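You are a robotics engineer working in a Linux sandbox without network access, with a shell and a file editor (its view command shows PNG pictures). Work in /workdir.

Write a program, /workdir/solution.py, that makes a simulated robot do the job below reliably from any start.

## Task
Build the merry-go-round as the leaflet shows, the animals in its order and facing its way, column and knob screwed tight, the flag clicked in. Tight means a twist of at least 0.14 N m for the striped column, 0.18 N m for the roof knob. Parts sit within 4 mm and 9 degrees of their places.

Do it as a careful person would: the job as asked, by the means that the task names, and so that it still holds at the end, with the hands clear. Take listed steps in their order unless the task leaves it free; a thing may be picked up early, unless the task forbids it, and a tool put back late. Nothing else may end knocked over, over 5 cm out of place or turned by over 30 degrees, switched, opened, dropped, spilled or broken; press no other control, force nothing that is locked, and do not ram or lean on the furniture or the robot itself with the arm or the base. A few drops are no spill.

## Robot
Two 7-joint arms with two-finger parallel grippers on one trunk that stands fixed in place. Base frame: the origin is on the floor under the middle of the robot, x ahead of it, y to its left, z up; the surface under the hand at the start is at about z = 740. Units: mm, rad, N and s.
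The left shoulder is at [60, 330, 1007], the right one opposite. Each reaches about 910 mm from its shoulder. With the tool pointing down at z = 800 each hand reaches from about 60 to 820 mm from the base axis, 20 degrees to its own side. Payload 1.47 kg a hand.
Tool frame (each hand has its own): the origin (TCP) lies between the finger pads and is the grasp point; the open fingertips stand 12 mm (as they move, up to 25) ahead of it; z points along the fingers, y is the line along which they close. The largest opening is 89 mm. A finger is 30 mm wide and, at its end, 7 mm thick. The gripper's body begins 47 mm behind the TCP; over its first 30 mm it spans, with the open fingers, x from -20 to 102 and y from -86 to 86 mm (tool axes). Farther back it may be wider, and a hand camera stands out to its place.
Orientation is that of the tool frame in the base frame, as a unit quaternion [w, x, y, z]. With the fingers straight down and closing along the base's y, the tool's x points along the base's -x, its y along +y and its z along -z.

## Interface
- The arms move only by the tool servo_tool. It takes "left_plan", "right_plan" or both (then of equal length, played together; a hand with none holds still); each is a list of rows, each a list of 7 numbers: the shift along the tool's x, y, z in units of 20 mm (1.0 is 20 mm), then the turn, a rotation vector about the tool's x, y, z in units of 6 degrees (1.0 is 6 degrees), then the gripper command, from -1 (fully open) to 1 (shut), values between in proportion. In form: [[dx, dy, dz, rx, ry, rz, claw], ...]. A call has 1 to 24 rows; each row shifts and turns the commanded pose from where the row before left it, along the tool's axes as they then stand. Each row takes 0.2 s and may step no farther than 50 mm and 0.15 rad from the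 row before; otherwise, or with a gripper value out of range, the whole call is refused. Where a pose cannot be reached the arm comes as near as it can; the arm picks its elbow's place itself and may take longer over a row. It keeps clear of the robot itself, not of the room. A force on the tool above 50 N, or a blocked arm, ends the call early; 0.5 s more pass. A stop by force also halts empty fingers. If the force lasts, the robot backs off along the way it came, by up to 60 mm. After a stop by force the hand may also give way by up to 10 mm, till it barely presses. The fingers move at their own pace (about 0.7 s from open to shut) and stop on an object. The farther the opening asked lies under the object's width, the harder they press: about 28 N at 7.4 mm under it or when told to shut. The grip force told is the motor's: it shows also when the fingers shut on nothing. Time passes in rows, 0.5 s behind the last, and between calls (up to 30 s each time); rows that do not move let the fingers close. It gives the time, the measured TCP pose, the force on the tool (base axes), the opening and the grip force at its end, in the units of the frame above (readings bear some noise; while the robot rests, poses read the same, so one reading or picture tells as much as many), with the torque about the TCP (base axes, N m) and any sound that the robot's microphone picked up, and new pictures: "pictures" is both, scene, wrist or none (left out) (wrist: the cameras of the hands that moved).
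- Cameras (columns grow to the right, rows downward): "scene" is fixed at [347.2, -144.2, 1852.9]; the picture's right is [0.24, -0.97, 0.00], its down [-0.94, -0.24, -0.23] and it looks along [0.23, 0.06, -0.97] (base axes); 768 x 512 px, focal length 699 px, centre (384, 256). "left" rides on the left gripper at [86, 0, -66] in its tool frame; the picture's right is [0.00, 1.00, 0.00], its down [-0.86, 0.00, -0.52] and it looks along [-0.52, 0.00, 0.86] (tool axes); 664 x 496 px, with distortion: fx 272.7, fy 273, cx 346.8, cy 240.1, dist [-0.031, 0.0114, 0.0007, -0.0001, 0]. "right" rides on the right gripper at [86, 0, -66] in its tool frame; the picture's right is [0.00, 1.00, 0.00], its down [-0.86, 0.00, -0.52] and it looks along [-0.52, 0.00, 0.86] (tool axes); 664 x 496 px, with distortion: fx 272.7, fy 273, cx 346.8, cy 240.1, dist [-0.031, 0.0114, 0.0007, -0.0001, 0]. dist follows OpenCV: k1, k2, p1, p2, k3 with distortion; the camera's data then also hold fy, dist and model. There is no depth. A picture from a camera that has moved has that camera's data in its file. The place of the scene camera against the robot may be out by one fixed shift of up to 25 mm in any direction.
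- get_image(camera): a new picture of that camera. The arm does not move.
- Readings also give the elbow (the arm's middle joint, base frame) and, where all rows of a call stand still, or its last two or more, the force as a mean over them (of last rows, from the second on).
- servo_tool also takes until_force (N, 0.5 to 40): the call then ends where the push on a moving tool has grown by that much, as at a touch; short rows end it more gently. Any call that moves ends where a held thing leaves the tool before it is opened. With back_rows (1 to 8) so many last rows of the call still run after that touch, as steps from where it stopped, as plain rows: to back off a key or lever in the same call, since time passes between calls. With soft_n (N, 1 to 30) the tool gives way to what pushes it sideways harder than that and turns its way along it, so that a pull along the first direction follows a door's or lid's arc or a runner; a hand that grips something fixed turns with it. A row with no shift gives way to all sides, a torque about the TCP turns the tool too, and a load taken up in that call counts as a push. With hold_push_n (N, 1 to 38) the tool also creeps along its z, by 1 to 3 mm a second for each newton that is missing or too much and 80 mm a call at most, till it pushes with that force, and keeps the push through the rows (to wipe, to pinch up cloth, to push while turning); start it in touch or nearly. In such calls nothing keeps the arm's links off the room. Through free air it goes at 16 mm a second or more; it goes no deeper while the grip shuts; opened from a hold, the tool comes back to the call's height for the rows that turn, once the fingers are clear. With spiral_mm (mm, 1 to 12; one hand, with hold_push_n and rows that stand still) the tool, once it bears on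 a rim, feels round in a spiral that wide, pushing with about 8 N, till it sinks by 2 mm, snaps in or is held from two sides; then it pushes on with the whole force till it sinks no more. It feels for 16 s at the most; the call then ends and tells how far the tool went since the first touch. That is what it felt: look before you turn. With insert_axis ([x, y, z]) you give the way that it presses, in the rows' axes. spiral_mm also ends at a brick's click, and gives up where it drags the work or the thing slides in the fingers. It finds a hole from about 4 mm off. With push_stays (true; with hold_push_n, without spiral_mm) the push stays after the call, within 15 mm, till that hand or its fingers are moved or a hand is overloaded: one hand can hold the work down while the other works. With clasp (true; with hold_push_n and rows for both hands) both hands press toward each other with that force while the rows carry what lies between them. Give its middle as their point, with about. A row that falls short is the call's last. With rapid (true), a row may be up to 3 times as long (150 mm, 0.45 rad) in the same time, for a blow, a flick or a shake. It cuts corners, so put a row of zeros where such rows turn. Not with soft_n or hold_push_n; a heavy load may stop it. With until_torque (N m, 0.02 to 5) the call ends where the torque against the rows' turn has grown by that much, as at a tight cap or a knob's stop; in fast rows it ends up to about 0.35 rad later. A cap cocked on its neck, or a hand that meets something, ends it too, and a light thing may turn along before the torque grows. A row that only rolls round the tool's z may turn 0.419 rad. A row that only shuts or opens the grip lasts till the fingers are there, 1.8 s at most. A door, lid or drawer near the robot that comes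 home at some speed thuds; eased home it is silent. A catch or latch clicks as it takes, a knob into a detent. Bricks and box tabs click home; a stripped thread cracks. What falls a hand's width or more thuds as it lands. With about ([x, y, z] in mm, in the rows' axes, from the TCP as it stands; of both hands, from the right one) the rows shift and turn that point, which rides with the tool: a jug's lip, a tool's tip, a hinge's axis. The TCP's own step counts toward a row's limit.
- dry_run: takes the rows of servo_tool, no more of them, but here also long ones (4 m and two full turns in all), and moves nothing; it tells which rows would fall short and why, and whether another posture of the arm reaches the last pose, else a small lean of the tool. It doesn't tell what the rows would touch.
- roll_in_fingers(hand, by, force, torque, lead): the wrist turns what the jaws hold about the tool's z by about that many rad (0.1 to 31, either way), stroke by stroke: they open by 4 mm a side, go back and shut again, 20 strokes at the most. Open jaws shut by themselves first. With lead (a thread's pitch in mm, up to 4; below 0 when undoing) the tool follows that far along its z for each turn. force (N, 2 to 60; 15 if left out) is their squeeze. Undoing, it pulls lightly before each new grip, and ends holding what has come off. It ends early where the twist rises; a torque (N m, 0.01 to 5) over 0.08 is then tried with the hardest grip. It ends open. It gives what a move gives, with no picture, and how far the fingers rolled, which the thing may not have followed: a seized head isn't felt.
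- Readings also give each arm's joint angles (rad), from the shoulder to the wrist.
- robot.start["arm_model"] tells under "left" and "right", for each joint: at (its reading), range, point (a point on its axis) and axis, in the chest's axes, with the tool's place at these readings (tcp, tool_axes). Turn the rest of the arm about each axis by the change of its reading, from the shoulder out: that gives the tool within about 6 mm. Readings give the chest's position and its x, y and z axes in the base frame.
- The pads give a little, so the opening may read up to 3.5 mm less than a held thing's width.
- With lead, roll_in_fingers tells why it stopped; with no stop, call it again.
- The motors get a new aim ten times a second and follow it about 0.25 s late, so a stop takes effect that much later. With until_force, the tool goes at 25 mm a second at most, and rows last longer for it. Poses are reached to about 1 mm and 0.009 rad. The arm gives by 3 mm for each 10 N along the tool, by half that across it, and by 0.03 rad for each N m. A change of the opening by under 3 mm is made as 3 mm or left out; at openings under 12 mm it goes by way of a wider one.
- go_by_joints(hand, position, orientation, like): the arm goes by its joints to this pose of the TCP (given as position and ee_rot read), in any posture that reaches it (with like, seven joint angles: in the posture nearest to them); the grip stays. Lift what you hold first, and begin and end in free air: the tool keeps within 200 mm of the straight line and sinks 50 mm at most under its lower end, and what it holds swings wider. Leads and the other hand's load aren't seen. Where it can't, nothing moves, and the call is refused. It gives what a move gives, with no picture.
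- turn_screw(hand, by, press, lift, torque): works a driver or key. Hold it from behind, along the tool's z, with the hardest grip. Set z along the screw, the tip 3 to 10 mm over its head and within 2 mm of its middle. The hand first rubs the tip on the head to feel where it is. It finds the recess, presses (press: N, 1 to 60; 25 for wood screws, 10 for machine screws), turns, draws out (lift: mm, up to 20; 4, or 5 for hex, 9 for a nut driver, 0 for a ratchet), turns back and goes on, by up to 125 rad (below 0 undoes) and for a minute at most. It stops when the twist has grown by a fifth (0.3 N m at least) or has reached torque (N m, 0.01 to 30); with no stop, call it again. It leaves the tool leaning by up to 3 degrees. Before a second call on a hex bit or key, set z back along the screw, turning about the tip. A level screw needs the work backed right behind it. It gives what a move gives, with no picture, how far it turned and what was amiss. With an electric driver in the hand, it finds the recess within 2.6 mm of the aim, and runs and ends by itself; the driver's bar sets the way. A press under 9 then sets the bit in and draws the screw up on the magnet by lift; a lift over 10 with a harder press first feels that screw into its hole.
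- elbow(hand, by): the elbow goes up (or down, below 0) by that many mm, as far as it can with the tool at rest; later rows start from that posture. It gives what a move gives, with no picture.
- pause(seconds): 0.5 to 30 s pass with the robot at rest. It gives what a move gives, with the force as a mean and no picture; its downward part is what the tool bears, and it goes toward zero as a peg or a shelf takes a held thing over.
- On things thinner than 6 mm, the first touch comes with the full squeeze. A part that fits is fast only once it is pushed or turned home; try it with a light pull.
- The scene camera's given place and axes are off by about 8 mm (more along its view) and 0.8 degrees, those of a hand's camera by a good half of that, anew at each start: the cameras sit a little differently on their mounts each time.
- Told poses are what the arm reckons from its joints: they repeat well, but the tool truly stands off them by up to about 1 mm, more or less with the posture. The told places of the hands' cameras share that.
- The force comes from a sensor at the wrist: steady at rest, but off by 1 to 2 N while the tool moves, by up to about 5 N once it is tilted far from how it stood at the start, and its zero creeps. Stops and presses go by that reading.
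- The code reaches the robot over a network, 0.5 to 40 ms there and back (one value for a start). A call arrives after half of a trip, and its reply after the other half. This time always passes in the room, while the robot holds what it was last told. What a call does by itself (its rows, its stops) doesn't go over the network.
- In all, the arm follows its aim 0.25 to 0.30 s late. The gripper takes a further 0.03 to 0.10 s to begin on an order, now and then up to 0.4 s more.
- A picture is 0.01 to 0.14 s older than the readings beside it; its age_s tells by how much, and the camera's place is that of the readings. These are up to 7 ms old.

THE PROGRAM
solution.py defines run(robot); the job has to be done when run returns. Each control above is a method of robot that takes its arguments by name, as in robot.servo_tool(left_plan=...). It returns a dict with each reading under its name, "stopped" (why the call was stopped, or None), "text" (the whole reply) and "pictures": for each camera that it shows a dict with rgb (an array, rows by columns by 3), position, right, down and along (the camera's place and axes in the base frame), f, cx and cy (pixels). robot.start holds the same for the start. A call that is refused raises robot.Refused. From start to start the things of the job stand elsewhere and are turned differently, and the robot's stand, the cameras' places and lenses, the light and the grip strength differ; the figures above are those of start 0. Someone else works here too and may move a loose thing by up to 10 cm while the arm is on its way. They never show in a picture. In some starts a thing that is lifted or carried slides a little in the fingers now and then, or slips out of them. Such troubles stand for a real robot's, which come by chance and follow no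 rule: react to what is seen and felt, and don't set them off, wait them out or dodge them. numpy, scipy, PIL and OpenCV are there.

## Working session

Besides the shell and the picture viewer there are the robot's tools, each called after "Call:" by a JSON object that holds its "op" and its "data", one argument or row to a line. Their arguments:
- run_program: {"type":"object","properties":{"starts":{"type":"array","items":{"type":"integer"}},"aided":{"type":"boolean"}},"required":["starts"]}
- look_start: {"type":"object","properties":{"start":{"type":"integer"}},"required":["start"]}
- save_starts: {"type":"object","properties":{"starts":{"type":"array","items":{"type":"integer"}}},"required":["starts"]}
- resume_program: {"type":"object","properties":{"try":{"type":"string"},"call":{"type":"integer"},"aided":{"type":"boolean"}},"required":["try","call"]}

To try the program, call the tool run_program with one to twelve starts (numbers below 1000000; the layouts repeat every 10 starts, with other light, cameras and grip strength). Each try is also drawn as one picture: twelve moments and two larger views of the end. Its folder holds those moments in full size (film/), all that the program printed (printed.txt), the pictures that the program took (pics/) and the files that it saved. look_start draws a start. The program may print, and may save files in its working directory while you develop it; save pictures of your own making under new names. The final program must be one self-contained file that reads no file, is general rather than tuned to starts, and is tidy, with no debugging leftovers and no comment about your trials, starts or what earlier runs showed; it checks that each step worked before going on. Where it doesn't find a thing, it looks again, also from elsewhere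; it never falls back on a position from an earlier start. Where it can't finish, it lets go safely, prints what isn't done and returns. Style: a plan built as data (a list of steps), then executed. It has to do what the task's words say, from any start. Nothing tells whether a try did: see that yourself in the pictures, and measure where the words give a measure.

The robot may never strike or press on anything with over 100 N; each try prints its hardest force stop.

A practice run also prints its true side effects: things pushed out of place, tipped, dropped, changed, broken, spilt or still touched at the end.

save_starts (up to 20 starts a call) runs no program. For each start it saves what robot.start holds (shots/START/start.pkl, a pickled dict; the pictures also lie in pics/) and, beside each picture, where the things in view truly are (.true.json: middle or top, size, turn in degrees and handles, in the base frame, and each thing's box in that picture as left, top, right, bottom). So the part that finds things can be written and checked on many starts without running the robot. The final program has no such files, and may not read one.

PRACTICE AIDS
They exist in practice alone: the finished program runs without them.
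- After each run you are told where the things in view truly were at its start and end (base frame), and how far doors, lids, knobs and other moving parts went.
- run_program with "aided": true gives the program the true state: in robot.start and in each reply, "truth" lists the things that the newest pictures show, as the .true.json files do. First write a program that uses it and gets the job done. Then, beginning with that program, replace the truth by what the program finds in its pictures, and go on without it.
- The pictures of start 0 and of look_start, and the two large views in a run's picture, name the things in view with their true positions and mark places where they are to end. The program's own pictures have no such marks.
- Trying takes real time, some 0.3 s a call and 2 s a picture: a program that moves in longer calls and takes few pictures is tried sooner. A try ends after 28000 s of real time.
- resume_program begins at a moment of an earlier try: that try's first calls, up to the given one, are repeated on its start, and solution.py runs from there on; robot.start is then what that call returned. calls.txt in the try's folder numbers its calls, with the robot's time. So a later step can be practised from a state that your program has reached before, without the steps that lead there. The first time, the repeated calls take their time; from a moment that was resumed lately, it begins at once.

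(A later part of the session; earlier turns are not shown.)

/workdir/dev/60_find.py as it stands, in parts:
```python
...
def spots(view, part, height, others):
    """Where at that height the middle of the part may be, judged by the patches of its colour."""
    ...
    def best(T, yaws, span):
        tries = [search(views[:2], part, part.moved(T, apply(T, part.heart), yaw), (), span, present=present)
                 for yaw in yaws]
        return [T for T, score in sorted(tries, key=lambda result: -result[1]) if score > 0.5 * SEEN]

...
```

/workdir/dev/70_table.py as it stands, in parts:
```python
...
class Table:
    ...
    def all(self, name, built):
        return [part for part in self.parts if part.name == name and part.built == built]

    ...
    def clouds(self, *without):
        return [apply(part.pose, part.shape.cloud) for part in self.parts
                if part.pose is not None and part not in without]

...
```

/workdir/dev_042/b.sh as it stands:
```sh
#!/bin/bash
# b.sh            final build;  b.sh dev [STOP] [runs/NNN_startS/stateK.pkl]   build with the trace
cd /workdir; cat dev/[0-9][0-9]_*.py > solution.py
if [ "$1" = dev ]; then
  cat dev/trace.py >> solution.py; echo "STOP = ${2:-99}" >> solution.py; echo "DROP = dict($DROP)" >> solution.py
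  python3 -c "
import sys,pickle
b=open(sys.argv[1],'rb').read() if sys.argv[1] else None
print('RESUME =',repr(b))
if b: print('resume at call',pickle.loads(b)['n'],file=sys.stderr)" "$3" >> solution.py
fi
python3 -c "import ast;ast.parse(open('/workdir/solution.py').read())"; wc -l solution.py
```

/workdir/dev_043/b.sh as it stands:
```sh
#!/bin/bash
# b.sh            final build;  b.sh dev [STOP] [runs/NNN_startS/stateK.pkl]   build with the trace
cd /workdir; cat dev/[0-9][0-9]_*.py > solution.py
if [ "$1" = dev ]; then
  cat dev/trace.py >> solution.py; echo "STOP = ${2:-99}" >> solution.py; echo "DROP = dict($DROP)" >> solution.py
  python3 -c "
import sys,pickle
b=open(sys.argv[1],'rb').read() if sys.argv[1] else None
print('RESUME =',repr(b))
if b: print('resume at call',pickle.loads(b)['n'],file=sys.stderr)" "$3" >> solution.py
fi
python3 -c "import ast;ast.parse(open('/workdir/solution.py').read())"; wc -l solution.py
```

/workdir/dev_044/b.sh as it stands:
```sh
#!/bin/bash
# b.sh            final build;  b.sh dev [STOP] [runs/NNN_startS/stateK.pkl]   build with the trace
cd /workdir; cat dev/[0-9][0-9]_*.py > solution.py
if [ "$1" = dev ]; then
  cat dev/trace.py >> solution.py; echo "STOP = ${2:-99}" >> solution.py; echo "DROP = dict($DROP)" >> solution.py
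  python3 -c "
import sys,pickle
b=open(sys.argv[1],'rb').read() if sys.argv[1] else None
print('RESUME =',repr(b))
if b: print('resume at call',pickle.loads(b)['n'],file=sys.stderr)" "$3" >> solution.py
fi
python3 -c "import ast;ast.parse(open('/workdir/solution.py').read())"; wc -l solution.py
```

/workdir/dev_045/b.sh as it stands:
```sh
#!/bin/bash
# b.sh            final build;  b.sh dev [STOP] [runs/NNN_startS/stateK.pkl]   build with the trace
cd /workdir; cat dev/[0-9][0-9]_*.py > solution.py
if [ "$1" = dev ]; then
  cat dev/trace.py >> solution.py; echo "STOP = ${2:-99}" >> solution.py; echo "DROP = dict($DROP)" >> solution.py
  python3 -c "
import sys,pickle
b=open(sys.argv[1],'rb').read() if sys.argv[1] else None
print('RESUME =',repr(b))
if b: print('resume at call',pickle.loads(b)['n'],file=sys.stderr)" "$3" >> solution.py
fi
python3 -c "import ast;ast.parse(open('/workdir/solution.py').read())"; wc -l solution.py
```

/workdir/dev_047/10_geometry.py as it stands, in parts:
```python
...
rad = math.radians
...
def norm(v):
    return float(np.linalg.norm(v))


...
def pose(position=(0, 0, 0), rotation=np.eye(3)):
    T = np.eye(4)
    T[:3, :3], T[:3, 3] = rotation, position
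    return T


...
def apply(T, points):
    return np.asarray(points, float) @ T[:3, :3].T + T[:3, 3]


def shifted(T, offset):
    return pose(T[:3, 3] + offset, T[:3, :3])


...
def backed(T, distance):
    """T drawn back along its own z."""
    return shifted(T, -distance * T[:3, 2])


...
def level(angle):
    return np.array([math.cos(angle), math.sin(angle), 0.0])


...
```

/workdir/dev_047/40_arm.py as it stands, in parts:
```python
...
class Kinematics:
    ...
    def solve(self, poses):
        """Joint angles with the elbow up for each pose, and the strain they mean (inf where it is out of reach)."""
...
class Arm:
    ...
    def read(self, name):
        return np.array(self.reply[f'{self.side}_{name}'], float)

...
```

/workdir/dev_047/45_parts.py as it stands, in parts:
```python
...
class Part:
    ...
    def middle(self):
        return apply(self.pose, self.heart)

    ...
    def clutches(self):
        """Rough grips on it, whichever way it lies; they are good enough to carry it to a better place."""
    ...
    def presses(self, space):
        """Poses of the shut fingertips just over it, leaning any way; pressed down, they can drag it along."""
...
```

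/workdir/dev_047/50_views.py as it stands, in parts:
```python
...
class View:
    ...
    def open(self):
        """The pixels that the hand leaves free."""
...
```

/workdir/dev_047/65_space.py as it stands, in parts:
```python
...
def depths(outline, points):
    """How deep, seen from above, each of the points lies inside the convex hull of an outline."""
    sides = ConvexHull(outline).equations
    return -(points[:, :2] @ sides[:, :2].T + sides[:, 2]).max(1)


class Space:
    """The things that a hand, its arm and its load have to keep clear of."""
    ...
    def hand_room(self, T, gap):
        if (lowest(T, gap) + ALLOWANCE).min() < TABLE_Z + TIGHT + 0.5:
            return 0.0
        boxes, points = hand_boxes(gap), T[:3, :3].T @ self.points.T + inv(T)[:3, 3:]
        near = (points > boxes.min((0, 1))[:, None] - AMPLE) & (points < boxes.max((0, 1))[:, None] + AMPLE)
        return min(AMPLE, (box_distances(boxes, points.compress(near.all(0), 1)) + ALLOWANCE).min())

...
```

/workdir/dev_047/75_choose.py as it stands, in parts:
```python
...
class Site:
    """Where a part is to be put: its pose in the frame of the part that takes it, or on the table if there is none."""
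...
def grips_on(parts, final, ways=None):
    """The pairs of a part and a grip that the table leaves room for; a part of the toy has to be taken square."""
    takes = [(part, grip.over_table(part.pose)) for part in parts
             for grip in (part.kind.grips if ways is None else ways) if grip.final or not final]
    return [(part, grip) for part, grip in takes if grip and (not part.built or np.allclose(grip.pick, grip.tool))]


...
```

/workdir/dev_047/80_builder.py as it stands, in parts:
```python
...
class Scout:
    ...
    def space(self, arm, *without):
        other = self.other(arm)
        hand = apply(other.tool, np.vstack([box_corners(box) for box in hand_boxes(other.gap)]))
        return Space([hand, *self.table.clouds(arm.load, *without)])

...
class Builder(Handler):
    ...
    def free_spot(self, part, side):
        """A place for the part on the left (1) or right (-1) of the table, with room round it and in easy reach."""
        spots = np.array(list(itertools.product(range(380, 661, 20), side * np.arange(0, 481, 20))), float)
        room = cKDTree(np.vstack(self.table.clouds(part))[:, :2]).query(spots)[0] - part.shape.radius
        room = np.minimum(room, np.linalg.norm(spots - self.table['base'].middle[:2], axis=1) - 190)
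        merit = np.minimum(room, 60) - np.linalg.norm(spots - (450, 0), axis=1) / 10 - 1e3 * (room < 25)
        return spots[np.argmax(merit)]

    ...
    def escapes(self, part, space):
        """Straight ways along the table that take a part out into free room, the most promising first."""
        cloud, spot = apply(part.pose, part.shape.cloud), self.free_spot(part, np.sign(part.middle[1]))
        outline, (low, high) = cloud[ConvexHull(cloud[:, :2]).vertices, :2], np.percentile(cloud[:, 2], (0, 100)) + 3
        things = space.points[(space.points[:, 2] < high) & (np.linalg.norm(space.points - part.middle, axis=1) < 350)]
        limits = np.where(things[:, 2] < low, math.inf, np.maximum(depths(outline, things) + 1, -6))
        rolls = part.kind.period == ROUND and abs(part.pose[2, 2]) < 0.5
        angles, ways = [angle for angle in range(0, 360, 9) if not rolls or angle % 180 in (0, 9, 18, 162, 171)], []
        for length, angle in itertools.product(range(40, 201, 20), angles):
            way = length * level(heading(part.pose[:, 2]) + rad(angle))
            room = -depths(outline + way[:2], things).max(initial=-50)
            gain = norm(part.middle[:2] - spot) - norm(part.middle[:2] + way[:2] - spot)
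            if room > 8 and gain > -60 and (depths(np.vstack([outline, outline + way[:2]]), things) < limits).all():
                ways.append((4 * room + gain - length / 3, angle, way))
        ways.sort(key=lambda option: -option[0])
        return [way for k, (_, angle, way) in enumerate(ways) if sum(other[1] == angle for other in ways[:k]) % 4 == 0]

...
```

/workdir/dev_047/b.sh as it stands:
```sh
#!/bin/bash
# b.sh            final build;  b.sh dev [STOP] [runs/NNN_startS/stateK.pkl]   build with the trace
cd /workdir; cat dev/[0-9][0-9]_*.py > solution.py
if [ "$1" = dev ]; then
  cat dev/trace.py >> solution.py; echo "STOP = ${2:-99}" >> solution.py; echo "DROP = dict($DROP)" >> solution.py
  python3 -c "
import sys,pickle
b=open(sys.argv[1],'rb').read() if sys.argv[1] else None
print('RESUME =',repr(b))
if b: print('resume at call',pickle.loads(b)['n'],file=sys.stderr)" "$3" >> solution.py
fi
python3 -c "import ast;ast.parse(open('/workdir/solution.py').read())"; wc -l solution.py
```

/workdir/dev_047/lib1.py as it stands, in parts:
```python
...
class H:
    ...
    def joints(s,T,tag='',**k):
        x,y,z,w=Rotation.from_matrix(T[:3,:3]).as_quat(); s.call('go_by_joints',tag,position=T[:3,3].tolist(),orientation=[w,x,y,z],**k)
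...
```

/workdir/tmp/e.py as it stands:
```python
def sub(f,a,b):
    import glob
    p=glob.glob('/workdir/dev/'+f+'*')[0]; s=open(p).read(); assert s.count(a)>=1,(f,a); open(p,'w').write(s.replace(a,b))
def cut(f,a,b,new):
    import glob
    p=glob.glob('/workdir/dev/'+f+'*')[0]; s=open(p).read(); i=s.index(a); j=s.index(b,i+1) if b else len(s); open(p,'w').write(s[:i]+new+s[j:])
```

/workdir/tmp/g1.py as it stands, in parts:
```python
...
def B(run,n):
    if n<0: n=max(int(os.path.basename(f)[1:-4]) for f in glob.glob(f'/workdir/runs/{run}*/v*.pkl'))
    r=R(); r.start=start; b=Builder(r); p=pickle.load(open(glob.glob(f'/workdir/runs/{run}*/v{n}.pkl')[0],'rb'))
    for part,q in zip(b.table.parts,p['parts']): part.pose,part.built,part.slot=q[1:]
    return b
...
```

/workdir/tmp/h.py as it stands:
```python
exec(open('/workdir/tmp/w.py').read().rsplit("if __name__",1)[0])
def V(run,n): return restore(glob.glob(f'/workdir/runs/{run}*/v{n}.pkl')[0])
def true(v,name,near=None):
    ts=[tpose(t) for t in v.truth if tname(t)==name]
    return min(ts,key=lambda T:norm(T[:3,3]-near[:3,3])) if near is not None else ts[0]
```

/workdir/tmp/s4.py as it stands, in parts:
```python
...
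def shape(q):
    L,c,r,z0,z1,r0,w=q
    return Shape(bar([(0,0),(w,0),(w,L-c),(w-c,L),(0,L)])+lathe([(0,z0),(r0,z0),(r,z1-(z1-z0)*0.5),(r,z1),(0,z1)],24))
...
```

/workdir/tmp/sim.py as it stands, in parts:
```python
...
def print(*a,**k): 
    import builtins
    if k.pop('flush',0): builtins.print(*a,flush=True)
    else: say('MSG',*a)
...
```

```bash
cd /workdir && export OMP_NUM_THREADS=1; python3 tmp/w.py 047_start140 573 599 687 726; cat tmp/g1.py; cat dev/65_space.py dev/30_gripper.py
```

```text
# which haul would be chosen in a saved state
import os; os.environ['UPTO']='99'
exec(open('/workdir/tmp/d.py').read())
start=pickle.load(open('/workdir/shots/0/start.pkl','rb'))
class R: pass
def B(run,n):
    if n<0: n=max(int(os.path.basename(f)[1:-4]) for f in glob.glob(f'/workdir/runs/{run}*/v*.pkl'))
    r=R(); r.start=start; b=Builder(r); p=pickle.load(open(glob.glob(f'/workdir/runs/{run}*/v{n}.pkl')[0],'rb'))
    for part,q in zip(b.table.parts,p['parts']): part.pose,part.built,part.slot=q[1:]
    return b
if __name__=='__main__':
  for run,n,name in (('036_start60',333,'pole'),('036_start65',327,'pole'),('036_start61',196,'column'),('036_start63',812,'knob'),('036_start68',710,'lion'),('040_start76',421,'pole'),('040_start77',-1,'pole'),('040_start78',766,'flag')):
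    b=B(run,n); part=b.table.all(name,False)[0]; t=time.time()
    def ap(arm,part,grip):
        f=sys._getframe(2).f_locals; c=f['choice']; print(round(c.cost,1),c.arm.side,c.grip.name,c.grip.width,apply(c.site.pose,part.heart).round(),'clutch',round(b.best_clutch(part).cost,1),[(round(float(c.cost),1),*apply(c.site.pose,part.heart)[:2].round().tolist()) for c in itertools.islice(b.drags(part),2)],end=' '); raise Trouble
    b.approach=ap
    print(run,part.middle.round(),end=' ')
    try: print(b.haul(part))
    except Trouble: pass
    print(round(time.time()-t,1),'s')
# ---------------------------------------------------------------------------------------------------- keeping clear

AMPLE = 30.0                # more room than this makes no difference
TIGHT = 4.5                 # less room than this will not do
ALLOWANCE = np.where(np.arange(len(hand_boxes(0))) < 4, 4.0, 0.0)   # the fingertips, being best known, may go closer
FLOORS = (885, 950, 1010, 1070, 840)        # heights at which a hand may cross the table, the best first


def crowding(room):
    """The cost of having only so much room."""
    return math.inf if room < TIGHT else 8 / room - 8 / AMPLE


def depths(outline, points):
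    """How deep, seen from above, each of the points lies inside the convex hull of an outline."""
    sides = ConvexHull(outline).equations
    return -(points[:, :2] @ sides[:, :2].T + sides[:, 2]).max(1)


class Space:
    """The things that a hand, its arm and its load have to keep clear of."""

    def __init__(self, clouds):
        self.points = np.vstack(clouds)
        self.tree = cKDTree(self.points)

    def hand_room(self, T, gap):
        if (lowest(T, gap) + ALLOWANCE).min() < TABLE_Z + TIGHT + 0.5:
            return 0.0
        boxes, points = hand_boxes(gap), T[:3, :3].T @ self.points.T + inv(T)[:3, 3:]
        near = (points > boxes.min((0, 1))[:, None] - AMPLE) & (points < boxes.max((0, 1))[:, None] + AMPLE)
        return min(AMPLE, (box_distances(boxes, points.compress(near.all(0), 1)) + ALLOWANCE).min())

    def part_room(self, part, T):
        """Where the part touches something, this is the further below 0 the more of it does."""
        distances = self.tree.query(apply(T, part.shape.cloud), distance_upper_bound=AMPLE)[0]
        return min(AMPLE, distances.min()) - 0.2 * (distances < 3).sum()

    def arm_room(self, arm, q):
        """For the forearm and the wrist, taken as a chain of balls."""
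        elbow, wrist, flange = arm.joints.forward(np.array(q))[1][:, [3, 5, 6]].transpose(1, 0, 2)
        balls = np.vstack([wrist + share * (end - wrist) for end in (elbow, flange) for share in (0, 0.25, 0.5, 0.75)])
        nearest = min(self.tree.query(balls, distance_upper_bound=100)[0].min(), balls[:, 2].min() - TABLE_Z)
        return min(AMPLE, nearest - 60)

    def rooms(self, arm, way, q=None):
        """The room that the arm, as it is now and with what it holds, has here and there all along a way."""
        for T in [way[0], *trail(way, 14)][::-1]:
            yield self.hand_room(T, arm.gap)
            if arm.load:
                yield min(self.part_room(arm.load, T @ arm.hold), underside(arm, T) - TABLE_Z) + 4
        yield self.arm_room(arm, arm.joints.solve(way)[0] if q is None else q)

    def room(self, arm, T):
        return min(self.rooms(arm, [T]))

    def lets_pass(self, arm, way, need, q=None):
        return all(room > need for room in self.rooms(arm, way, q))


def underside(arm, T):
    """The height of the lowest point of the hand and its load."""
    load = apply(T @ arm.hold, arm.load.shape.corners)[:, 2].min() if arm.load else math.inf
    return min(lowest(T, arm.gap).min(), load)


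def ways_up(arm, T, floor, space):
    """Poses with the hand and its load above the floor that have a free straight way to the pose T."""
    need, inward = min(15, space.room(arm, T) - 1.5), heading(arm.joints.shoulder - T[:3, 3])
    vias = [shifted(T, Z * max(0, floor - underside(arm, T)) + pull * level(inward + rad(side)))
            for pull, side in ((0, 0), (60, 0), (-60, 0), (130, 0), (80, 55), (80, -55), (-130, 0), (220, 0))]
    for via, strain in zip(vias, arm.joints.solve(vias)[1]):
        if strain < 6 and space.lets_pass(arm, [T, *line(T, via)], need):
            yield via


def crossings(arm, A, B):
    """Ways from A to B, with their postures. The joints turn evenly; a load rather goes straight and rises late."""
    roll, (qa, qb) = arm.read('joint angles')[6], arm.joints.solve([A, B])[0]
    qa[6] = roll + wrap(qa[6] - roll)
    sweep = arm.joints.sweep(A, B, qa, qb)
    shares, (low, high) = np.linspace(0, 1, len(sweep) + 1)[1:], (underside(arm, T) for T in (A, B))
    straight = [pose(blend(A, B, share)[:3, 3], T[:3, :3]) for T, share in zip(sweep, shares)]
    for lateness, track in itertools.product((4, 2, 1) if arm.load else (), (straight, sweep)):
        way = [shifted(T, Z * (low + (high - low) * share ** lateness - underside(arm, T)))
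               for T, share in zip(track, shares)]
        postures, strains = arm.joints.solve(way)
        if strains.max() < 8 and np.abs(np.diff([qa, *postures], axis=0)).max() < 0.35:
            yield way, postures
    yield sweep, qa + np.outer(shares, qb - qa)


def routes(arm, goal, space, carry):
    """Ways to the goal with room to spare, as lists of legs: straight if it is near, else up and across, then down.

    A load may slip, so it sets out at one of the low heights in `carry` if there is room for that.
    """
    start = arm.aim
    distance, angle = apart(start, goal)

    def need(most, *ends):
        return np.clip(min(space.room(arm, T) for T in ends) - 1.5, TIGHT - 1.5, most)

    if distance < 200 and angle < 0.5 and space.lets_pass(arm, [start, *line(start, goal)], need(15, start, goal)):
        yield [line(start, goal)]
    A = B = None
    for low, high in [*itertools.product(carry, (*carry[:1], *FLOORS[:3])), *zip(FLOORS, FLOORS)]:
        A, B = next(ways_up(arm, start, low, space), A), next(ways_up(arm, goal, high, space), B)
        if A is None or B is None or space.room(arm, A) < 13:
            continue
        least = need(20, A, B)
        for across, q in crossings(arm, A, B):
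            high_enough = min(underside(arm, T) for T in across) > min(865, low - 10)
            if high_enough and space.lets_pass(arm, [A, *across], least, q):
                yield [line(start, A) + [A] + across] + [line(B, goal)] * (apart(B, goal)[0] > 1)


# ---------------------------------------------------------------------------------------------------- the gripper

FULL_GAP = 88.9


def fingertip(gap):
    """How far the fingertips stand ahead of the TCP: they swing on links of 55 mm."""
    return math.sqrt(55.0 ** 2 - (gap / 2 - 8.9) ** 2) - 30.2


def hand_boxes(gap):
    """Boxes (lowest and highest corner, tool frame) round the hand; the first two are the finger pads."""
    y, tip = gap / 2, fingertip(gap)
    finger = [(15.5, y, y + 7, tip - 40, tip), (9, y + 4, y + 13, tip - 40, tip - 5),
              (14, y, y + 17, tip - 58, tip - 37), (12, y + 10, y + 34, tip - 68, tip - 46),
              (8, 20, 52 + 0.39 * gap, -100, tip - 56), (14, min(y + 3, 14), y + 10, -70, tip - 56)]
    boxes = [((-x, min(s * y0, s * y1), z0), (x, max(s * y0, s * y1), z1))
             for x, y0, y1, z0, z1 in finger for s in (1, -1)]
    return np.array(boxes + [((-21, -47, -80), (28, 47, -47)), ((-34, -54, -160), (38, 54, -74)),
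                             ((-58, -22, -130), (-30, 22, -84)), ((68, -16, -96), (104, 16, -54)),
                             ((30, -8, -160), (100, 8, -84)), ((-48, -48, -300), (48, 48, -150))], float)


def lowest(T, gap):
    """The height of the lowest corner of each of the hand's boxes."""
    boxes = hand_boxes(gap)
    return T[2, 3] + np.minimum(boxes[:, 0] * T[2, :3], boxes[:, 1] * T[2, :3]).sum(1)


def box_corners(box):
    return np.array(list(itertools.product(*box.T)))


def box_distances(boxes, points):
    """Distance of the nearest point (they are columns) from each box, below 0 inside."""
    outside = np.abs(points - boxes.mean(1)[..., None]) - np.ptp(boxes, axis=1)[..., None] / 2
    return (np.linalg.norm(np.maximum(outside, 0), axis=1) + np.minimum(outside.max(1), 0)).min(1, initial=math.inf)
```

View /workdir/tmp/a.png

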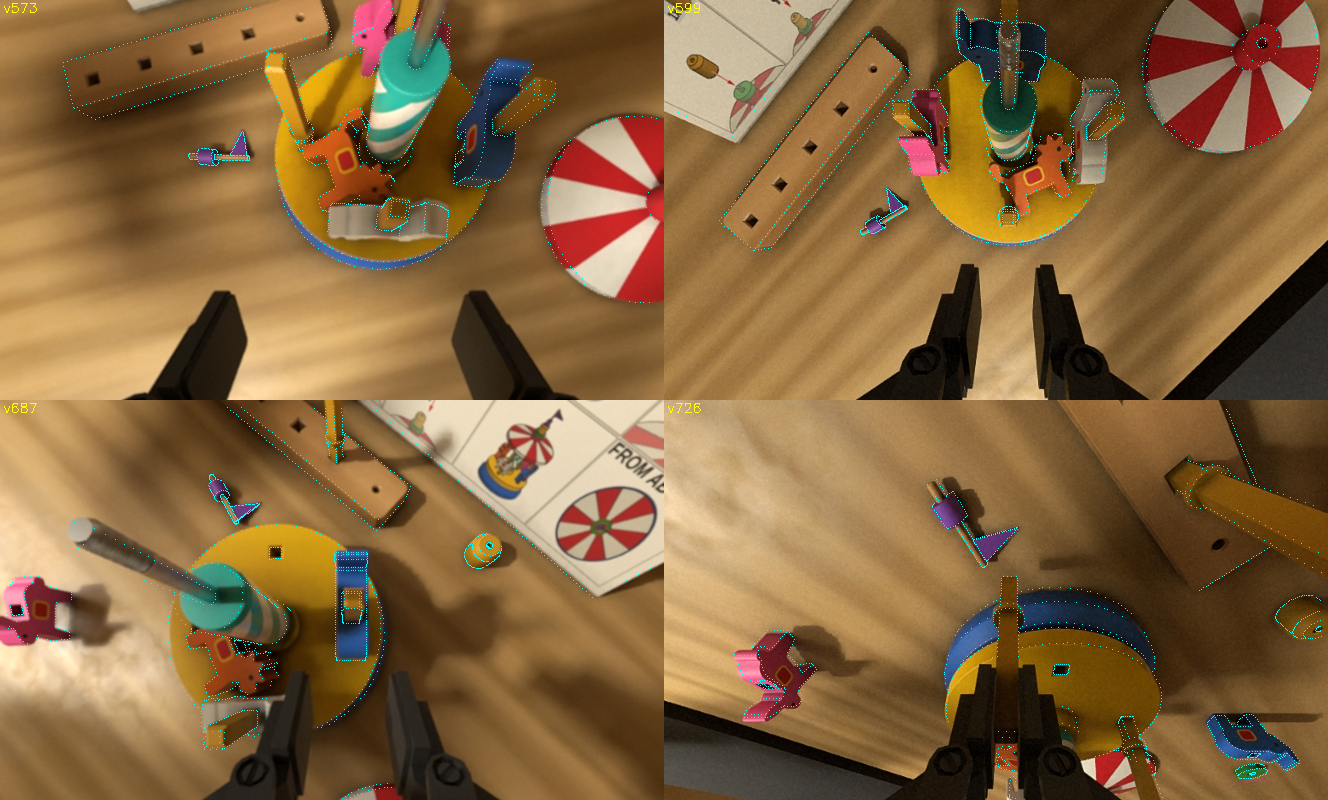

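```bash
cd /workdir && export OMP_NUM_THREADS=1; cat > tmp/x3.py <<'E'
__name__='x'
exec(open('/workdir/tmp/g1.py').read())
b=B('047_start140',631); p=b.table['lion']; sp=Space(b.table.clouds(p))
print(p.middle,b.table['base'].middle)
es=b.escapes(p,sp); print('escapes',len(es),[e.round() for e in es[:6]])
pr=p.presses(sp); print('presses',len(pr)); cl=p.clutches(); print('clutches',len(cl),sorted([round(sp.hand_room(p.pose@g.pick,g.opening),1) for g in cl])[-8:])
print(b.best(grips_on([p],False,pr),[Site(None,p.pose)]).cost)
for e in es[:12]: print(e.round(),b.best(grips_on([p],False,pr),[Site(None,shifted(p.pose,e))]).cost)
q=b.table['pony']; sq=Space(b.table.clouds())
for _,g in grips_on([q],False):
    T=q.pose@g.pick; print(g.name,[round(float(a.joints.solve([T,backed(T,85)])[1].max()),1) for a in b.arms],round(sq.hand_room(T,g.opening),1))
E
sed -i "s/^__name__='x'$//; s/exec(open('\/workdir\/tmp\/g1.py').read())/exec(open('\/workdir\/tmp\/g1.py').read().split('if __name__')[0])/" tmp/x3.py; python3 tmp/x3.py
```

```text
[517.9267958  -34.26157263 814.66052059] [552.0030223  -38.63166595 755.80012518]
escapes 0 []
presses 16
clutches 341 [np.float64(-0.4), np.float64(-0.3), np.float64(-0.3), np.float64(-0.3), np.float64(-0.2), np.float64(-0.2), np.float64(-0.1), np.float64(-0.1)]
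5.905517411874949
(20, 0, -25, 0, 0) [0.0, inf] -0.9
(20, 0, 0, 0, 0) [0.1, 0.0] -7.5
(20, 0, 18, 0, 0) [0.2, 0.0] -5.1
(20, 0, 36, 0, 0) [0.5, 0.6] 2.4
(20, 180, -25, 0, 0) [0.1, inf] -1.5
(20, 180, 0, 0, 0) [0.2, inf] -7.5
(20, 180, 18, 0, 0) [0.5, inf] -5.2
(20, 180, 36, 0, 0) [0.7, inf] 3.0
(20, 0, -50, 0, 0) [0.0, inf] -4.3
(20, 0, 50, 0, 0) [0.8, 0.9] 2.2
(20, 0, 90, 0, 0) [1.4, inf] 0.6
(20, 180, -50, 0, 0) [0.2, inf] 2.2
(20, 180, 50, 0, 0) [0.8, inf] -4.3
(20, 180, 90, 0, 0) [inf, inf] -9.3
(62, 90, 57, 0, 0) [inf, inf] 8.0
(62, 270, 57, 0, 0) [inf, 0.8] -24.1
(62, 90, 90, 0, 0) [inf, inf] 9.1
(62, 270, 90, 0, 0) [inf, inf] -35.9
```

```bash
cd /workdir && for s in 144:358 145:496 147:566 149:570; do echo == $s; awk -v n=${s#*:} '$1>=n && $1<=n+75' runs/047_start${s%:*}/log.txt | grep -vE 'elbow|relay|dry|look_round|line_up|lookout|lower|recover|seek|track_upright' | cut -c1-170 | head -22; done
```

```text
== 144:358
 358 ?? practice drop on the platform pony [-22.1  38.3  97.3]
 372  discover [3] -> None ([], [('pony off [-0.7 -0.4  0.3] yaw 0 tilt 0/2.8', array([531.,   6., 830.]))])
 382  discover [3] -> None ([], [('pony off [-0.7 -0.5  0.2] yaw -0 tilt 0/0.5', array([531.,   5., 830.]))])
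 382  track_toy v375 7.00 -> True platform off [ 0.5 -0.8  0.2] yaw -0 tilt 0/0.0
 382 arrange [72] pony -> inf None None None spin 0 
 382 make_handy pony inf
 382  haul pony
 382   pick R pony ('clutch', 126)
 396    relocate v396 pony -> True pony off [-0.1 -0.5  0.1] yaw -0 tilt 0/0.5
 398    relocate v398 pony -> True pony off [-0.3 -0.4  0.2] yaw -0 tilt 0/0.5
 402   set_down R site(None,None)
 403     ?? SLID pony [ 9.8 16.  13.8] down is [-0.8  0.   0.6] tilt 1
 403     track_load v403 -> (0.73,0.00) pony off [-14.8  17.2   0.2] yaw 53 tilt 1/0.4
 413     track_load v413 -> (0.14,0.00) pony off [-22.    3.3   0. ] yaw 53 tilt 1/0.5
 415      servo r [369.8 113.5 800.1] F [0.  0.  0.7] gap 20.0 stopped in row 10 (right hand): touch
 415     sink R site(None,None) 0.50 -> True h 0.5 F [0.  0.  0.7]
 416    servo r [369.7 113.6 800. ] F [-0.3 -0.1  0.4] gap 65.3 
== 145:496
 496 ?? practice drop on the platform lion [-17.4  40.5 103.7]
 522  discover [3] -> None ([], [('lion off [0.  0.4 0.2] yaw 0 tilt 90/89.4', array([586.,  31., 807.]))])
 540  discover [3] -> None ([], [('lion off [0.2 0.7 0.2] yaw 0 tilt 90/88.5', array([586.,  32., 807.]))])
 540  track_toy v525 7.00 -> True platform off [-0.3  0.5  0.3] yaw -0 tilt 0/0.1
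 540 arrange [42] lion -> inf None None None spin 0 
 540 make_handy lion inf
 540  haul lion
 540   drag R lion ('press',) [-70.6  97.    0. ]
 546    unwind L
 547     go_by l [ 386.7  420.9 1018.3] F [-0.1  0.3 -0.2] gap 88.8 
 548     go_by l [382.8 419.8 957.9] F [-0.5 -0.1  0.2] gap 88.8 
 549     go_by l [388.8 409.2 981.3] F [-0.4  0.2 -0.4] gap 88.8 
 550     go_by l [ 387.8  406.8 1051.6] F [-0.2  0.   0.2] gap 88.8 
 551     go_by l [ 379.9  400.3 1100.1] F [ 0.  -0.1  0. ] gap 88.8 
 563    relocate v563 lion -> True lion off [0.7 1.  0.3] yaw 1 tilt 90/88.5
 565    relocate v565 lion -> True lion off [0.5 1.  0.4] yaw 1 tilt 90/88.5
 568    servo r [567.2  55.3 838.8] F [ 0.6 -0.1  1. ] gap 0.0 stopped in row 15 (right hand): touch
 569    servo r [567.2  55.5 838.3] F [0.1 0.8 2.7] gap 0.0 
== 147:566
 566 ?? practice drop on the platform lion [ 32.1  34.1 102.3]
 588  discover [3] -> None ([], [('lion off [-0.6 -0.9  0.2] yaw 0 tilt 90/89.3', array([ 671., -135.,  807.]))])
 602  discover [3] -> None ([], [('lion off [-0.5 -0.9 -0.2] yaw -0 tilt 90/89.5', array([ 671., -135.,  807.]))])
 602  track_toy v593 7.00 -> True platform off [ 1.  -0.6  0.3] yaw 0 tilt 0/0.1
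 602 arrange [42] lion -> inf None None None spin 0 
 602 make_handy lion inf
 602  haul lion
 602  dig_out lion
 602   spin 1.57
 609    track_toy v609 -> True platform off [-0.3 -0.2  0.3] yaw 0 tilt 0/0.1
 611    track_toy v611 -> True platform off [-0.3 -0.1  0.3] yaw 0 tilt 0/0.1
 618    track_toy v618 -> True platform off [-0.8 -0.6  0.3] yaw -0 tilt 0/0.1
 618 arrange [42] lion -> inf None None None spin 0 
 618 make_handy lion inf
 618  haul lion
 618   drag R lion ('press',) [-153.2  128.6    0. ]
 622    relocate v622 lion -> True lion off [ 0.3 -0.4  0. ] yaw -0 tilt 90/89.5
 624    relocate v624 lion -> True lion off [ 0.5 -0.2  0.2] yaw 0 tilt 90/89.5
 627    servo r [571.4 -94.6 838. ] F [-0.3 -1.9  1. ] gap 0.0 stopped in row 14 (right hand): touch
 628    servo r [571.2 -94.4 837.3] F [-0.6 -1.7  2.4] gap 0.0 
== 149:570
 570 ?? practice drop on the platform rabbit [-12.  -44.1 106.9]
 582  discover [3] -> None ([], [('rabbit off [-1.   0.6 -1.1] yaw -0 tilt 0/1.0', array([521.,  36., 830.]))])
 591  discover [3] -> None ([], [('rabbit off [-1.   0.5  1. ] yaw -1 tilt 0/1.0', array([521.,  35., 832.]))])
 591  track_toy v585 7.00 -> True platform off [-0.4  0.1  0.2] yaw 0 tilt 0/0.1
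 591 arrange [72] rabbit -> inf None None None spin 0 
 591 make_handy rabbit inf
 591  haul rabbit
 591   pick R rabbit ('clutch', 144)
 597    unwind L
 598     go_by l [ 389.8  391.8 1058.2] F [ 1.3 -0.8  0.3] gap 88.8 
 599     go_by l [386.9 370.7 940.2] F [ 1.5 -1.   0.3] gap 88.8 
 600     go_by l [369.5 389.7 892.8] F [ 0.7 -0.9  0.5] gap 88.8 
 601     go_by l [382.  415.3 956.5] F [ 1.1 -0.6  0.4] gap 88.8 
 602     go_by l [ 380.   399.8 1100.2] F [ 1.3 -0.7  0. ] gap 88.8 
 607    relocate v607 rabbit -> True rabbit off [-0.5  0.8  0.8] yaw -0 tilt 0/1.0
 609    relocate v609 rabbit -> True rabbit off [-0.6  0.5  0.4] yaw -0 tilt 0/0.9
 613   set_down R site(None,None)
 614     ?? SLID rabbit [6.1 8.2 8.8] down is [-0.8 -0.   0.6] tilt 0
 614     track_load v614 -> (0.16,0.01) rabbit off [ -0.8 -13.6  -0.1] yaw 34 tilt 0/0.8
 622     track_load v622 -> (0.37,0.00) rabbit off [-13.1  -4.1   0.6] yaw 34 tilt 1/1.2
 624      servo r [374.  255.1 770.1] F [ 0.1 -0.1  1. ] gap 20.0 stopped in row 10 (right hand): touch
 624     sink R site(None,None) 0.50 -> True h 1.9 F [ 0.1 -0.1  1. ]
```

```bash
cd /workdir && export OMP_NUM_THREADS=1; python3 - <<'E'
import sys; sys.path.insert(0,'/workdir/tmp')
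from e import *
sub('80','''        """Straight ways along the table that take a part out into free room, the most promising first."""''','''        """Straight ways that take a part out into free room; those on which it brushes against something come last."""''')
sub('80',"""            if room > 8 and gain > -60 and (depths(np.vstack([outline, outline + way[:2]]), things) < limits).all():
                ways.append((4 * room + gain - length / 3, angle, way))
""","""            brush = (depths(np.vstack([outline, outline + way[:2]]), things) - limits).max(initial=0)
            if room > 8 and gain > -60 and brush < 9:
                ways.append((4 * room + gain - length / 3 - 100 * brush - 300 * (brush > 0), angle, way))
""")
E
python3 tmp/x3.py | head -18; sed -i 's/,631)/,599)/' tmp/x3.py; python3 tmp/x3.py | head -8; timeout 400 python3 tmp/g1.py
```

```text
[517.9267958  -34.26157263 814.66052059] [552.0030223  -38.63166595 755.80012518]
escapes 0 []
presses 16
clutches 341 [np.float64(-0.4), np.float64(-0.3), np.float64(-0.3), np.float64(-0.3), np.float64(-0.2), np.float64(-0.2), np.float64(-0.1), np.float64(-0.1)]
5.905517411874949
(20, 0, -25, 0, 0) [0.0, inf] -0.9
(20, 0, 0, 0, 0) [0.1, 0.0] -7.5
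(20, 0, 18, 0, 0) [0.2, 0.0] -5.1
(20, 0, 36, 0, 0) [0.5, 0.6] 2.4
(20, 180, -25, 0, 0) [0.1, inf] -1.5
(20, 180, 0, 0, 0) [0.2, inf] -7.5
(20, 180, 18, 0, 0) [0.5, inf] -5.2
(20, 180, 36, 0, 0) [0.7, inf] 3.0
(20, 0, -50, 0, 0) [0.0, inf] -4.3
(20, 0, 50, 0, 0) [0.8, 0.9] 2.2
(20, 0, 90, 0, 0) [1.4, inf] 0.6
(20, 180, -50, 0, 0) [0.2, inf] 2.2
(20, 180, 50, 0, 0) [0.8, inf] -4.3
[517.93421507 -34.204397   814.66052059] [553.46290916 -38.78983406 755.80012518]
escapes 0 []
presses 2
clutches 341 [np.float64(-2.9), np.float64(-2.9), np.float64(-2.8), np.float64(-2.4), np.float64(-2.3), np.float64(-1.6), np.float64(-1.3), np.float64(-1.0)]
5.977452354552849
(20, 0, -25, 0, 0) [0.0, inf] -0.9
(20, 0, 0, 0, 0) [0.1, 0.0] -7.5
(20, 0, 18, 0, 0) [0.2, 0.0] -5.1
036_start60 [681.  56. 749.] 4.0 left ('press',) 0 [664.  92. 749.] clutch inf [(4.4, 664.0, 92.0), (4.9, 670.0, 95.0)] 10.6 s
036_start65 [544.  70. 748.] 4.4 right ('press',) 0 [404.  71. 748.] clutch 9.7 [(5.8, 392.0, 121.0), (5.8, 386.0, 97.0)] 11.3 s
036_start61 [ 816. -230.  756.] 5.2 right ('press',) 0 [ 738. -167.  756.] clutch 11.8 [(8.7, 836.0, -307.0), (10.9, 848.0, -303.0)] 5.4 s
036_start63 [ 714. -144.  753.] 3.1 right ('clutch', 126) 29 [ 380. -220.  752.] clutch 3.7 [(4.6, 552.0, -261.0), (4.5, 573.0, -285.0)] 13.8 s
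036_start68 [800. 340. 763.] 7.1 left ('clutch', 162) 51 [380. 100. 764.] clutch 7.2 [(8.1, 865.0, 293.0), (8.6, 872.0, 303.0)] 6.4 s
040_start76 [702.  92. 748.] 4.3 left ('press',) 0 [675. -45. 748.] clutch inf [(6.0, 663.0, 22.0), (6.4, 668.0, -2.0)] 9.8 s
040_start77 [759. -78. 748.] 7.1 right ('press',) 0 [750. -39. 748.] clutch 7.2 [(7.6, 750.0, -39.0), (7.6, 756.0, -38.0)] 5.1 s
040_start78 [730. -61. 745.] 3.7 right ('clutch', 0) 17 [ 380. -220.  745.] clutch 3.8 [(4.5, 614.0, -224.0), (4.4, 641.0, -240.0)] 8.0 s
```

```bash
cd /workdir && export OMP_NUM_THREADS=1; cat > tmp/x4.py <<'E'
exec(open('/workdir/tmp/g1.py').read().split('if __name__')[0])
b=B('047_start140',631); part=b.table['lion']; space=Space(b.table.clouds(part))
cloud=apply(part.pose, part.shape.cloud)
outline, (low, high) = cloud[ConvexHull(cloud[:, :2]).vertices, :2], np.percentile(cloud[:, 2], (0, 100)) + 3
things = space.points[(space.points[:, 2] < high) & (np.linalg.norm(space.points - part.middle, axis=1) < 350)]
limits = np.where(things[:, 2] < low, math.inf, np.maximum(depths(outline, things) + 1, -6))
print(low,high)
for a in range(100,220,9):
    way=160*level(rad(a)); d=depths(np.vstack([outline, outline + way[:2]]), things); k=(d-limits).argmax(); print(a,(d-limits).max().round(1),d[k].round(1),things[k].round(),-depths(outline + way[:2], things).max().round())
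E
python3 tmp/x4.py
```

```text
799.5754164489355 835.646596092324
100 -1.0 2.9 [543. -39. 803.] 33.0
109 -1.0 2.9 [543. -39. 803.] 38.0
118 -1.0 2.9 [543. -39. 803.] 45.0
127 -1.0 2.9 [543. -39. 803.] 51.0
136 -1.0 2.9 [543. -39. 803.] 56.0
145 2.7 -3.1 [482. -54. 833.] 61.0
154 7.4 1.6 [482. -54. 833.] 65.0
163 13.4 7.6 [482. -54. 833.] 66.0
172 19.4 13.6 [482. -54. 833.] 63.0
181 25.3 19.5 [482. -54. 833.] 58.0
190 32.2 26.4 [482. -54. 833.] 55.0
199 38.7 32.9 [482. -54. 833.] 49.0
208 44.3 38.5 [482. -54. 833.] 42.0
217 43.7 37.7 [482. -60. 824.] 27.0
```

```bash
cd /workdir && export OMP_NUM_THREADS=1; python3 - <<'E'
import sys; sys.path.insert(0,'/workdir/tmp')
from e import *
sub('80',"cloud, spot = apply(part.pose, part.shape.cloud), self.free_spot(part, np.sign(part.middle[1]))","cloud, spots = apply(part.pose, part.shape.cloud), cKDTree([self.free_spot(part, side) for side in (1, -1)])")
sub('80',"gain = norm(part.middle[:2] - spot) - norm(part.middle[:2] + way[:2] - spot)","gain = spots.query(part.middle[:2])[0] - spots.query(part.middle[:2] + way[:2])[0]")
E
sed -i 's/,599)/,631)/' tmp/x3.py; python3 tmp/x3.py | head -17; (timeout 500 python3 tmp/sim2.py f 31 39 43 47 51 > tmp/o1.txt 2>&1 &); timeout 400 python3 tmp/g1.py;  timeout 300 python3 tmp/sim2.py f 55 59 63; cat tmp/o1.txt
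```

```text
[517.9267958  -34.26157263 814.66052059] [552.0030223  -38.63166595 755.80012518]
escapes 13 [array([-102.,  172.,    0.]), array([-128.,  154.,    0.]), array([-74., 186.,   0.]), array([-150.,  132.,    0.]), array([-40., 176.,   0.]), array([-12., 180.,   0.])]
presses 16
clutches 341 [np.float64(-0.4), np.float64(-0.3), np.float64(-0.3), np.float64(-0.3), np.float64(-0.2), np.float64(-0.2), np.float64(-0.1), np.float64(-0.1)]
5.905517411874949
[-102.  172.    0.] 7.371953280492843
[-128.  154.    0.] 7.586938393868123
[-74. 186.   0.] 7.065426995374609
[-150.  132.    0.] 7.648675164482932
[-40. 176.   0.] 5.136682350584942
[-12. 180.   0.] 5.141892964731789
[ 18. 199.   0.] 5.242884637038822
[-90.  79.   0.] 5.156430761098857
[-77.  92.   0.] 5.153245473398339
[-61. 103.   0.] 5.150821660713915
[ 39. 155.   0.] 5.14899971781479
[-135.   85.    0.] 5.149174943732796
036_start60 [681.  56. 749.] 4.0 left ('press',) 0 [664.  92. 749.] clutch inf [(4.1, 673.0, -144.0), (7.1, 676.0, -64.0)] 10.7 s
036_start65 [544.  70. 748.] 4.4 right ('press',) 0 [404.  71. 748.] clutch 9.7 [(5.8, 392.0, 121.0), (5.8, 386.0, 97.0)] 11.7 s
036_start61 [ 816. -230.  756.] 5.2 right ('press',) 0 [ 738. -167.  756.] clutch 11.8 [(8.7, 836.0, -307.0), (10.9, 848.0, -303.0)] 5.5 s
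036_start63 [ 714. -144.  753.] 3.1 right ('clutch', 126) 29 [ 380. -220.  752.] clutch 3.7 [(4.6, 552.0, -261.0), (4.5, 573.0, -285.0)] 14.2 s
036_start68 [800. 340. 763.] 7.1 left ('clutch', 162) 51 [380. 100. 764.] clutch 7.2 [(8.1, 865.0, 293.0), (8.6, 872.0, 303.0)] 6.6 s
040_start76 [702.  92. 748.] 4.3 left ('press',) 0 [675. -45. 748.] clutch inf [(6.0, 663.0, 22.0), (6.4, 668.0, -2.0)] 9.8 s
040_start77 [759. -78. 748.] 7.1 right ('press',) 0 [750. -39. 748.] clutch 7.2 [(7.6, 750.0, -39.0), (7.6, 756.0, -38.0)] 5.0 s
040_start78 [730. -61. 745.] 3.7 right ('clutch', 0) 17 [ 380. -220.  745.] clutch 3.8 [(4.5, 614.0, -224.0), (4.4, 641.0, -240.0)] 8.2 s
55 lion ok [3, 0, 1, 2] pick lion | haul True | pick lion 43s
59 lion ok [3, 0, 1, 2] spin -90 | spin -52 | pick rabbit | haul True | MSG the lion lay hemmed in on the platform | pick rabbit | pick lion | pick lion | pick lion 60s
63 lion ok [2, 3, 0, 1] pick lion | pick lion 12s
31 lion ok [1, 2, 3, 0] spin 79 | haul True | pick lion 86s
39 lion ok [3, 0, 1, 2] spin -55 | haul True | spin 45 | pick lion 49s
```

```bash
cd /workdir && export OMP_NUM_THREADS=1; cat tmp/o1.txt | tail -3; (timeout 560 python3 tmp/sl3.py '044_*' > tmp/o2.txt 2>&1 &); timeout 560 python3 tmp/sl3.py '047_*' 2>&1 | cut -c1-200; cat tmp/o2.txt | cut -c1-200
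```

```text
31 lion ok [1, 2, 3, 0] spin 79 | haul True | pick lion 86s
39 lion ok [3, 0, 1, 2] spin -55 | haul True | spin 45 | pick lion 49s
047_start140 348 pony (20, 180, 36, 0, 0) before [-0.7 -0.8 24.5  0. ] old [-2.3 -1.9 14.7  0.1] new [-0.3 -0.1  1.9  4. ] 
047_start140 796 elephant (20, 0, 36, 0, 0) before [ 0.5 -0.6 15.5 -2.8] old [ 1.2  0.6  3.6 -2.8] new [0.5 0.  0.3 0.6] 
047_start141 356 pony (20, 180, 36, 0, 0) before [ 1.   0.4  8.4 -5.8] old [ 0.4  0.7  7.6 -5.6] new [ 0.4  0.7  7.6 -5.6] 
047_start141 362 pony (20, 180, 36, 0, 0) before [ 0.9  0.1  6.7 -5.7] old [ 0.5  0.1  5.9 -5.5] new [ 0.5  0.1  5.9 -5.5] 
047_start141 366 pony (20, 180, 36, 0, 0) before [ 0.7  0.1  6.6 -5.8] old [ 0.6  0.4  6.2 -5.7] new [ 0.6  0.4  6.2 -5.7] 
047_start141 373 pony (20, 180, 36, 0, 0) before [ 0.5  1.1  5.6 -5.9] old [ 0.6  1.2  5.6 -5.9] new [ 0.6  1.2  5.6 -5.9] 
047_start141 380 pony (20, 180, 36, 0, 0) before [ 0.8  1.2  5.5 -5.6] old [ 0.7  0.5 -0.6 -5.7] new [ 0.6  0.4 -0.6 -5.7] 
047_start141 425 elephant (20, 180, 36, 0, 0) before [ 0.4  1.2 16.2  0.2] old [0.5 0.9 3.5 0. ] new [0.7 0.9 0.5 2.6] 
047_start141 557 rabbit (20, 0, 36, 0, 0) before [-1.7  0.1 30.  -8.9] old [-2.3 -0.3 29.9 -8.3] new [-0.1 -0.3  1.5 -0. ] 
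047_start141 664 rabbit ('clutch', 126) before [ -1.3 -26.   -7.6 -16.8] old [ -1.5 -25.8  -7.5 -16.8] new [ -1.5 -25.8  -7.5 -16.8] 
047_start141 674 rabbit ('clutch', 126) before [-25.5  -3.6  -6.4 -16.5] old [-25.2  -3.3  -6.3 -16.5] new [-25.2  -3.3  -6.3 -16.5] 
047_start142 491 lion (20, 180, 36, 0, -14) before [-1.8  5.9 22.3 -0. ] old [-2.2  5.8 17.6 -0.1] new [ 0.5  0.4 -0.2 -0.5] 
047_start142 498 lion (20, 180, 36, 0, -14) before [-0.   1.  18.6 -1. ] old [-0.7  1.1 18.6 -0.9] new [-0.7  1.1 18.6 -0.9] 
047_start142 502 lion (20, 180, 36, 0, -14) before [-1.2  1.9 18.6 -0.4] old [-1.9  1.9 16.4 -0.4] new [-1.9  1.9 16.4 -0.4] 
047_start142 521 lion (20, 180, 36, 0, -14) before [ -8.2   1.9   7.4 -38.1] old [ -7.5   1.5   7.2 -38.2] new [ -7.5   1.5   7.2 -38.2] 
047_start142 528 lion (20, 180, 36, 0, -14) before [ -7.4   2.9   6.6 -39.6] old [ -2.8   1.4   6.  -39.8] new [ -2.8   1.4   6.  -39.8] 
047_start142 535 lion (20, 180, 36, 0, -14) before [ -2.8   1.9   6.5 -39.5] old [ -3.1   2.    6.4 -39.6] new [ -3.1   2.    6.4 -39.6] 
047_start142 542 lion (20, 180, 36, 0, -14) before [ -2.    2.7   6.1 -39.6] old [ -1.9   2.5   6.3 -39.6] new [ -1.9   2.5   6.3 -39.6] 
047_start142 549 lion (20, 180, 36, 0, -14) before [ -1.1   2.8   6.8 -39.6] old [ -0.9   2.8   7.  -39.6] new [ -0.9   2.8   7.  -39.6] 
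047_start142 556 lion (20, 180, 36, 0, -14) before [ -1.2   3.4   6.4 -39.7] old [ -1.4   3.5   6.3 -39.5] new [ -1.4   3.5   6.3 -39.5] 
047_start142 562 lion (20, 180, 36, 0, -14) before [ -0.5   3.5   6.2 -39.6] old [ -0.5   3.6   6.1 -39.6] new [ -0.5   3.6   6.1 -39.6] 
047_start142 564 lion (20, 180, 36, 0, -14) before [ -0.6   3.8   6.7 -39.5] old [ -0.7   3.8   6.6 -39.5] new [ -0.7   3.8   6.6 -39.5] 
047_start142 619 lion (20, 180, 36, 0, -14) before [ -2.3  -6.4   7.4 -36. ] old [ -2.3  -6.8   6.8 -35.9] new [ -2.3  -6.8   6.8 -35.9] 
047_start142 626 lion (20, 180, 36, 0, -14) before [  4.   -2.5   8.6 -36.9] old [  4.5  -2.5   8.1 -36.9] new [  4.5  -2.5   8.1 -36.9] 
047_start144 403 pony ('clutch', 126) before [-15.5  17.4   0.   -0.6] old [-14.8  17.2   0.2  -0.6] new [-14.8  17.2   0.2  -0.6] 
047_start144 413 pony ('clutch', 126) before [-22.    3.2   0.   -0.5] old [-22.    3.3   0.   -0.5] new [-22.    3.3   0.   -0.5] 
047_start144 761 lion (20, 180, 36, 0, 0) before [-0.4 -0.5 15.5  0.1] old [-0.2 -0.5  4.2  0.1] new [-0.2 -0.6  0.1  1.6] 
047_start146 461 rabbit (20, 180, 36, 0, 0) before [ 0.5 -0.9 24.  -0.8] old [ 0.5 -0.4 12.8 -0.7] new [ 0.3 -1.6  1.   0.6] 
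047_start147 706 lion ('clutch', 0) before [ 0.3  0.9  0.7 -3.3] old [-2.3  3.5  1.6 -3. ] new [-2.3  3.5  1.6 -3. ] 
047_start147 713 lion ('clutch', 0) before [ 1.1  4.2  2.  -2.7] old [ 1.2  4.3  2.5 -2.5] new [ 1.2  4.3  2.5 -2.5] 
047_start149 343 pony (20, 180, 36, 0, 0) before [-0.7 -0.4 13.7  0.1] old [-1.2 -0.5  2.5  0.2] new [-0.4 -0.3 -1.8  1.6] 
047_start149 614 rabbit ('clutch', 144) before [ -0.5 -13.5  -0.    1. ] old [ -0.8 -13.6  -0.1   0.8] new [ -0.8 -13.6  -0.1   0.8] 
047_start149 622 rabbit ('clutch', 144) before [-13.2  -4.4   0.5   0.2] old [-13.1  -4.1   0.6   0.2] new [-13.1  -4.1   0.6   0.2] 
Counter({'n': 523, 'before': np.int64(38), 'old': np.int64(32), 'new': np.int64(25)}) 0.2717197884512429
044_start110 635 flag (16, 102, -90, 0, 0) before [-0.2 -0.7  0.1 -2.1] old [ 2.5  3.2 -4.9 -2. ] new [ 2.5  3.2 -4.9 -2. ] 
044_start110 638 flag (16, 102, -90, 0, 0) before [ 3.   3.4 -5.3 -2. ] old [ 3.2  3.4 -5.2 -2. ] new [ 3.2  3.4 -5.2 -2. ] 
044_start111 283 pole (10, 90, 25, 0, 0) before [-1.2  0.8 -0.4  0.2] old [-1.3  1.2 -3.2  0.3] new [-1.3  1.2 -3.2  0.3] 
044_start113 443 rabbit (20, 180, 36, -22, 0) before [-0.5 -0.4 16.3 -0.8] old [-0.3 -0.4  4.1 -0.8] new [-0.5 -0.5  1.6  1.4] 
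044_start114 440 rabbit (67, 90, -123, 0, 0) before [ 3.4  3.7 -0.2 -0.1] old [ 1.1  3.7  1.  -0.2] new [ 1.1  3.7  1.  -0.2] 
044_start114 444 rabbit (67, 90, -123, 0, 0) before [ 1.3 -3.3  1.   0.1] old [ 1.3 -3.4  0.7  0. ] new [ 1.3 -3.4  0.7  0. ] 
044_start119 723 lion (63, 90, 57, 0, 0) before [-3.2  2.6  1.  -0.9] old [-3.   2.4  1.5 -0.4] new [-3.   2.4  1.5 -0.4] 
Counter({'n': 450, 'before': np.int64(9), 'old': np.int64(7), 'new': np.int64(6)}) 0.2807650705288892
```

```bash
cd /workdir && pkill -f sim2.py; dev/b.sh && awk 'length>120' solution.py | head -3; grep -nE 'open\(|pickle|DEV|truth|practice' solution.py | head; rm -rf dev_048 && cp -r dev dev_048 && cp solution.py solution_048.py; pgrep -fa python; head -30 solution.py
```

```text
2567 solution.py
802:    def open(self):
"""Builds the toy merry-go-round that the leaflet shows.

Every part is known by its shape and colour.  The hand cameras are calibrated on the parts themselves, each part is
measured again right before it is gripped and while it is held, and each step is checked before the next begins.
Lengths are in mm, poses are 4 x 4 matrices in the robot's base frame.
"""
import functools
import itertools
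import math
import re
from dataclasses import dataclass, field, replace
from typing import Callable

import cv2
import numpy as np
from scipy.spatial import ConvexHull, cKDTree
from scipy.spatial.transform import Rotation

rad = math.radians
X, Y, Z = np.eye(3)
TABLE_Z = 740.0


# ---------------------------------------------------------------------------------------------------- poses

def unit(v):
    v = np.asarray(v, float)
    return v / np.maximum(np.linalg.norm(v, axis=-1, keepdims=True), 1e-12)
```

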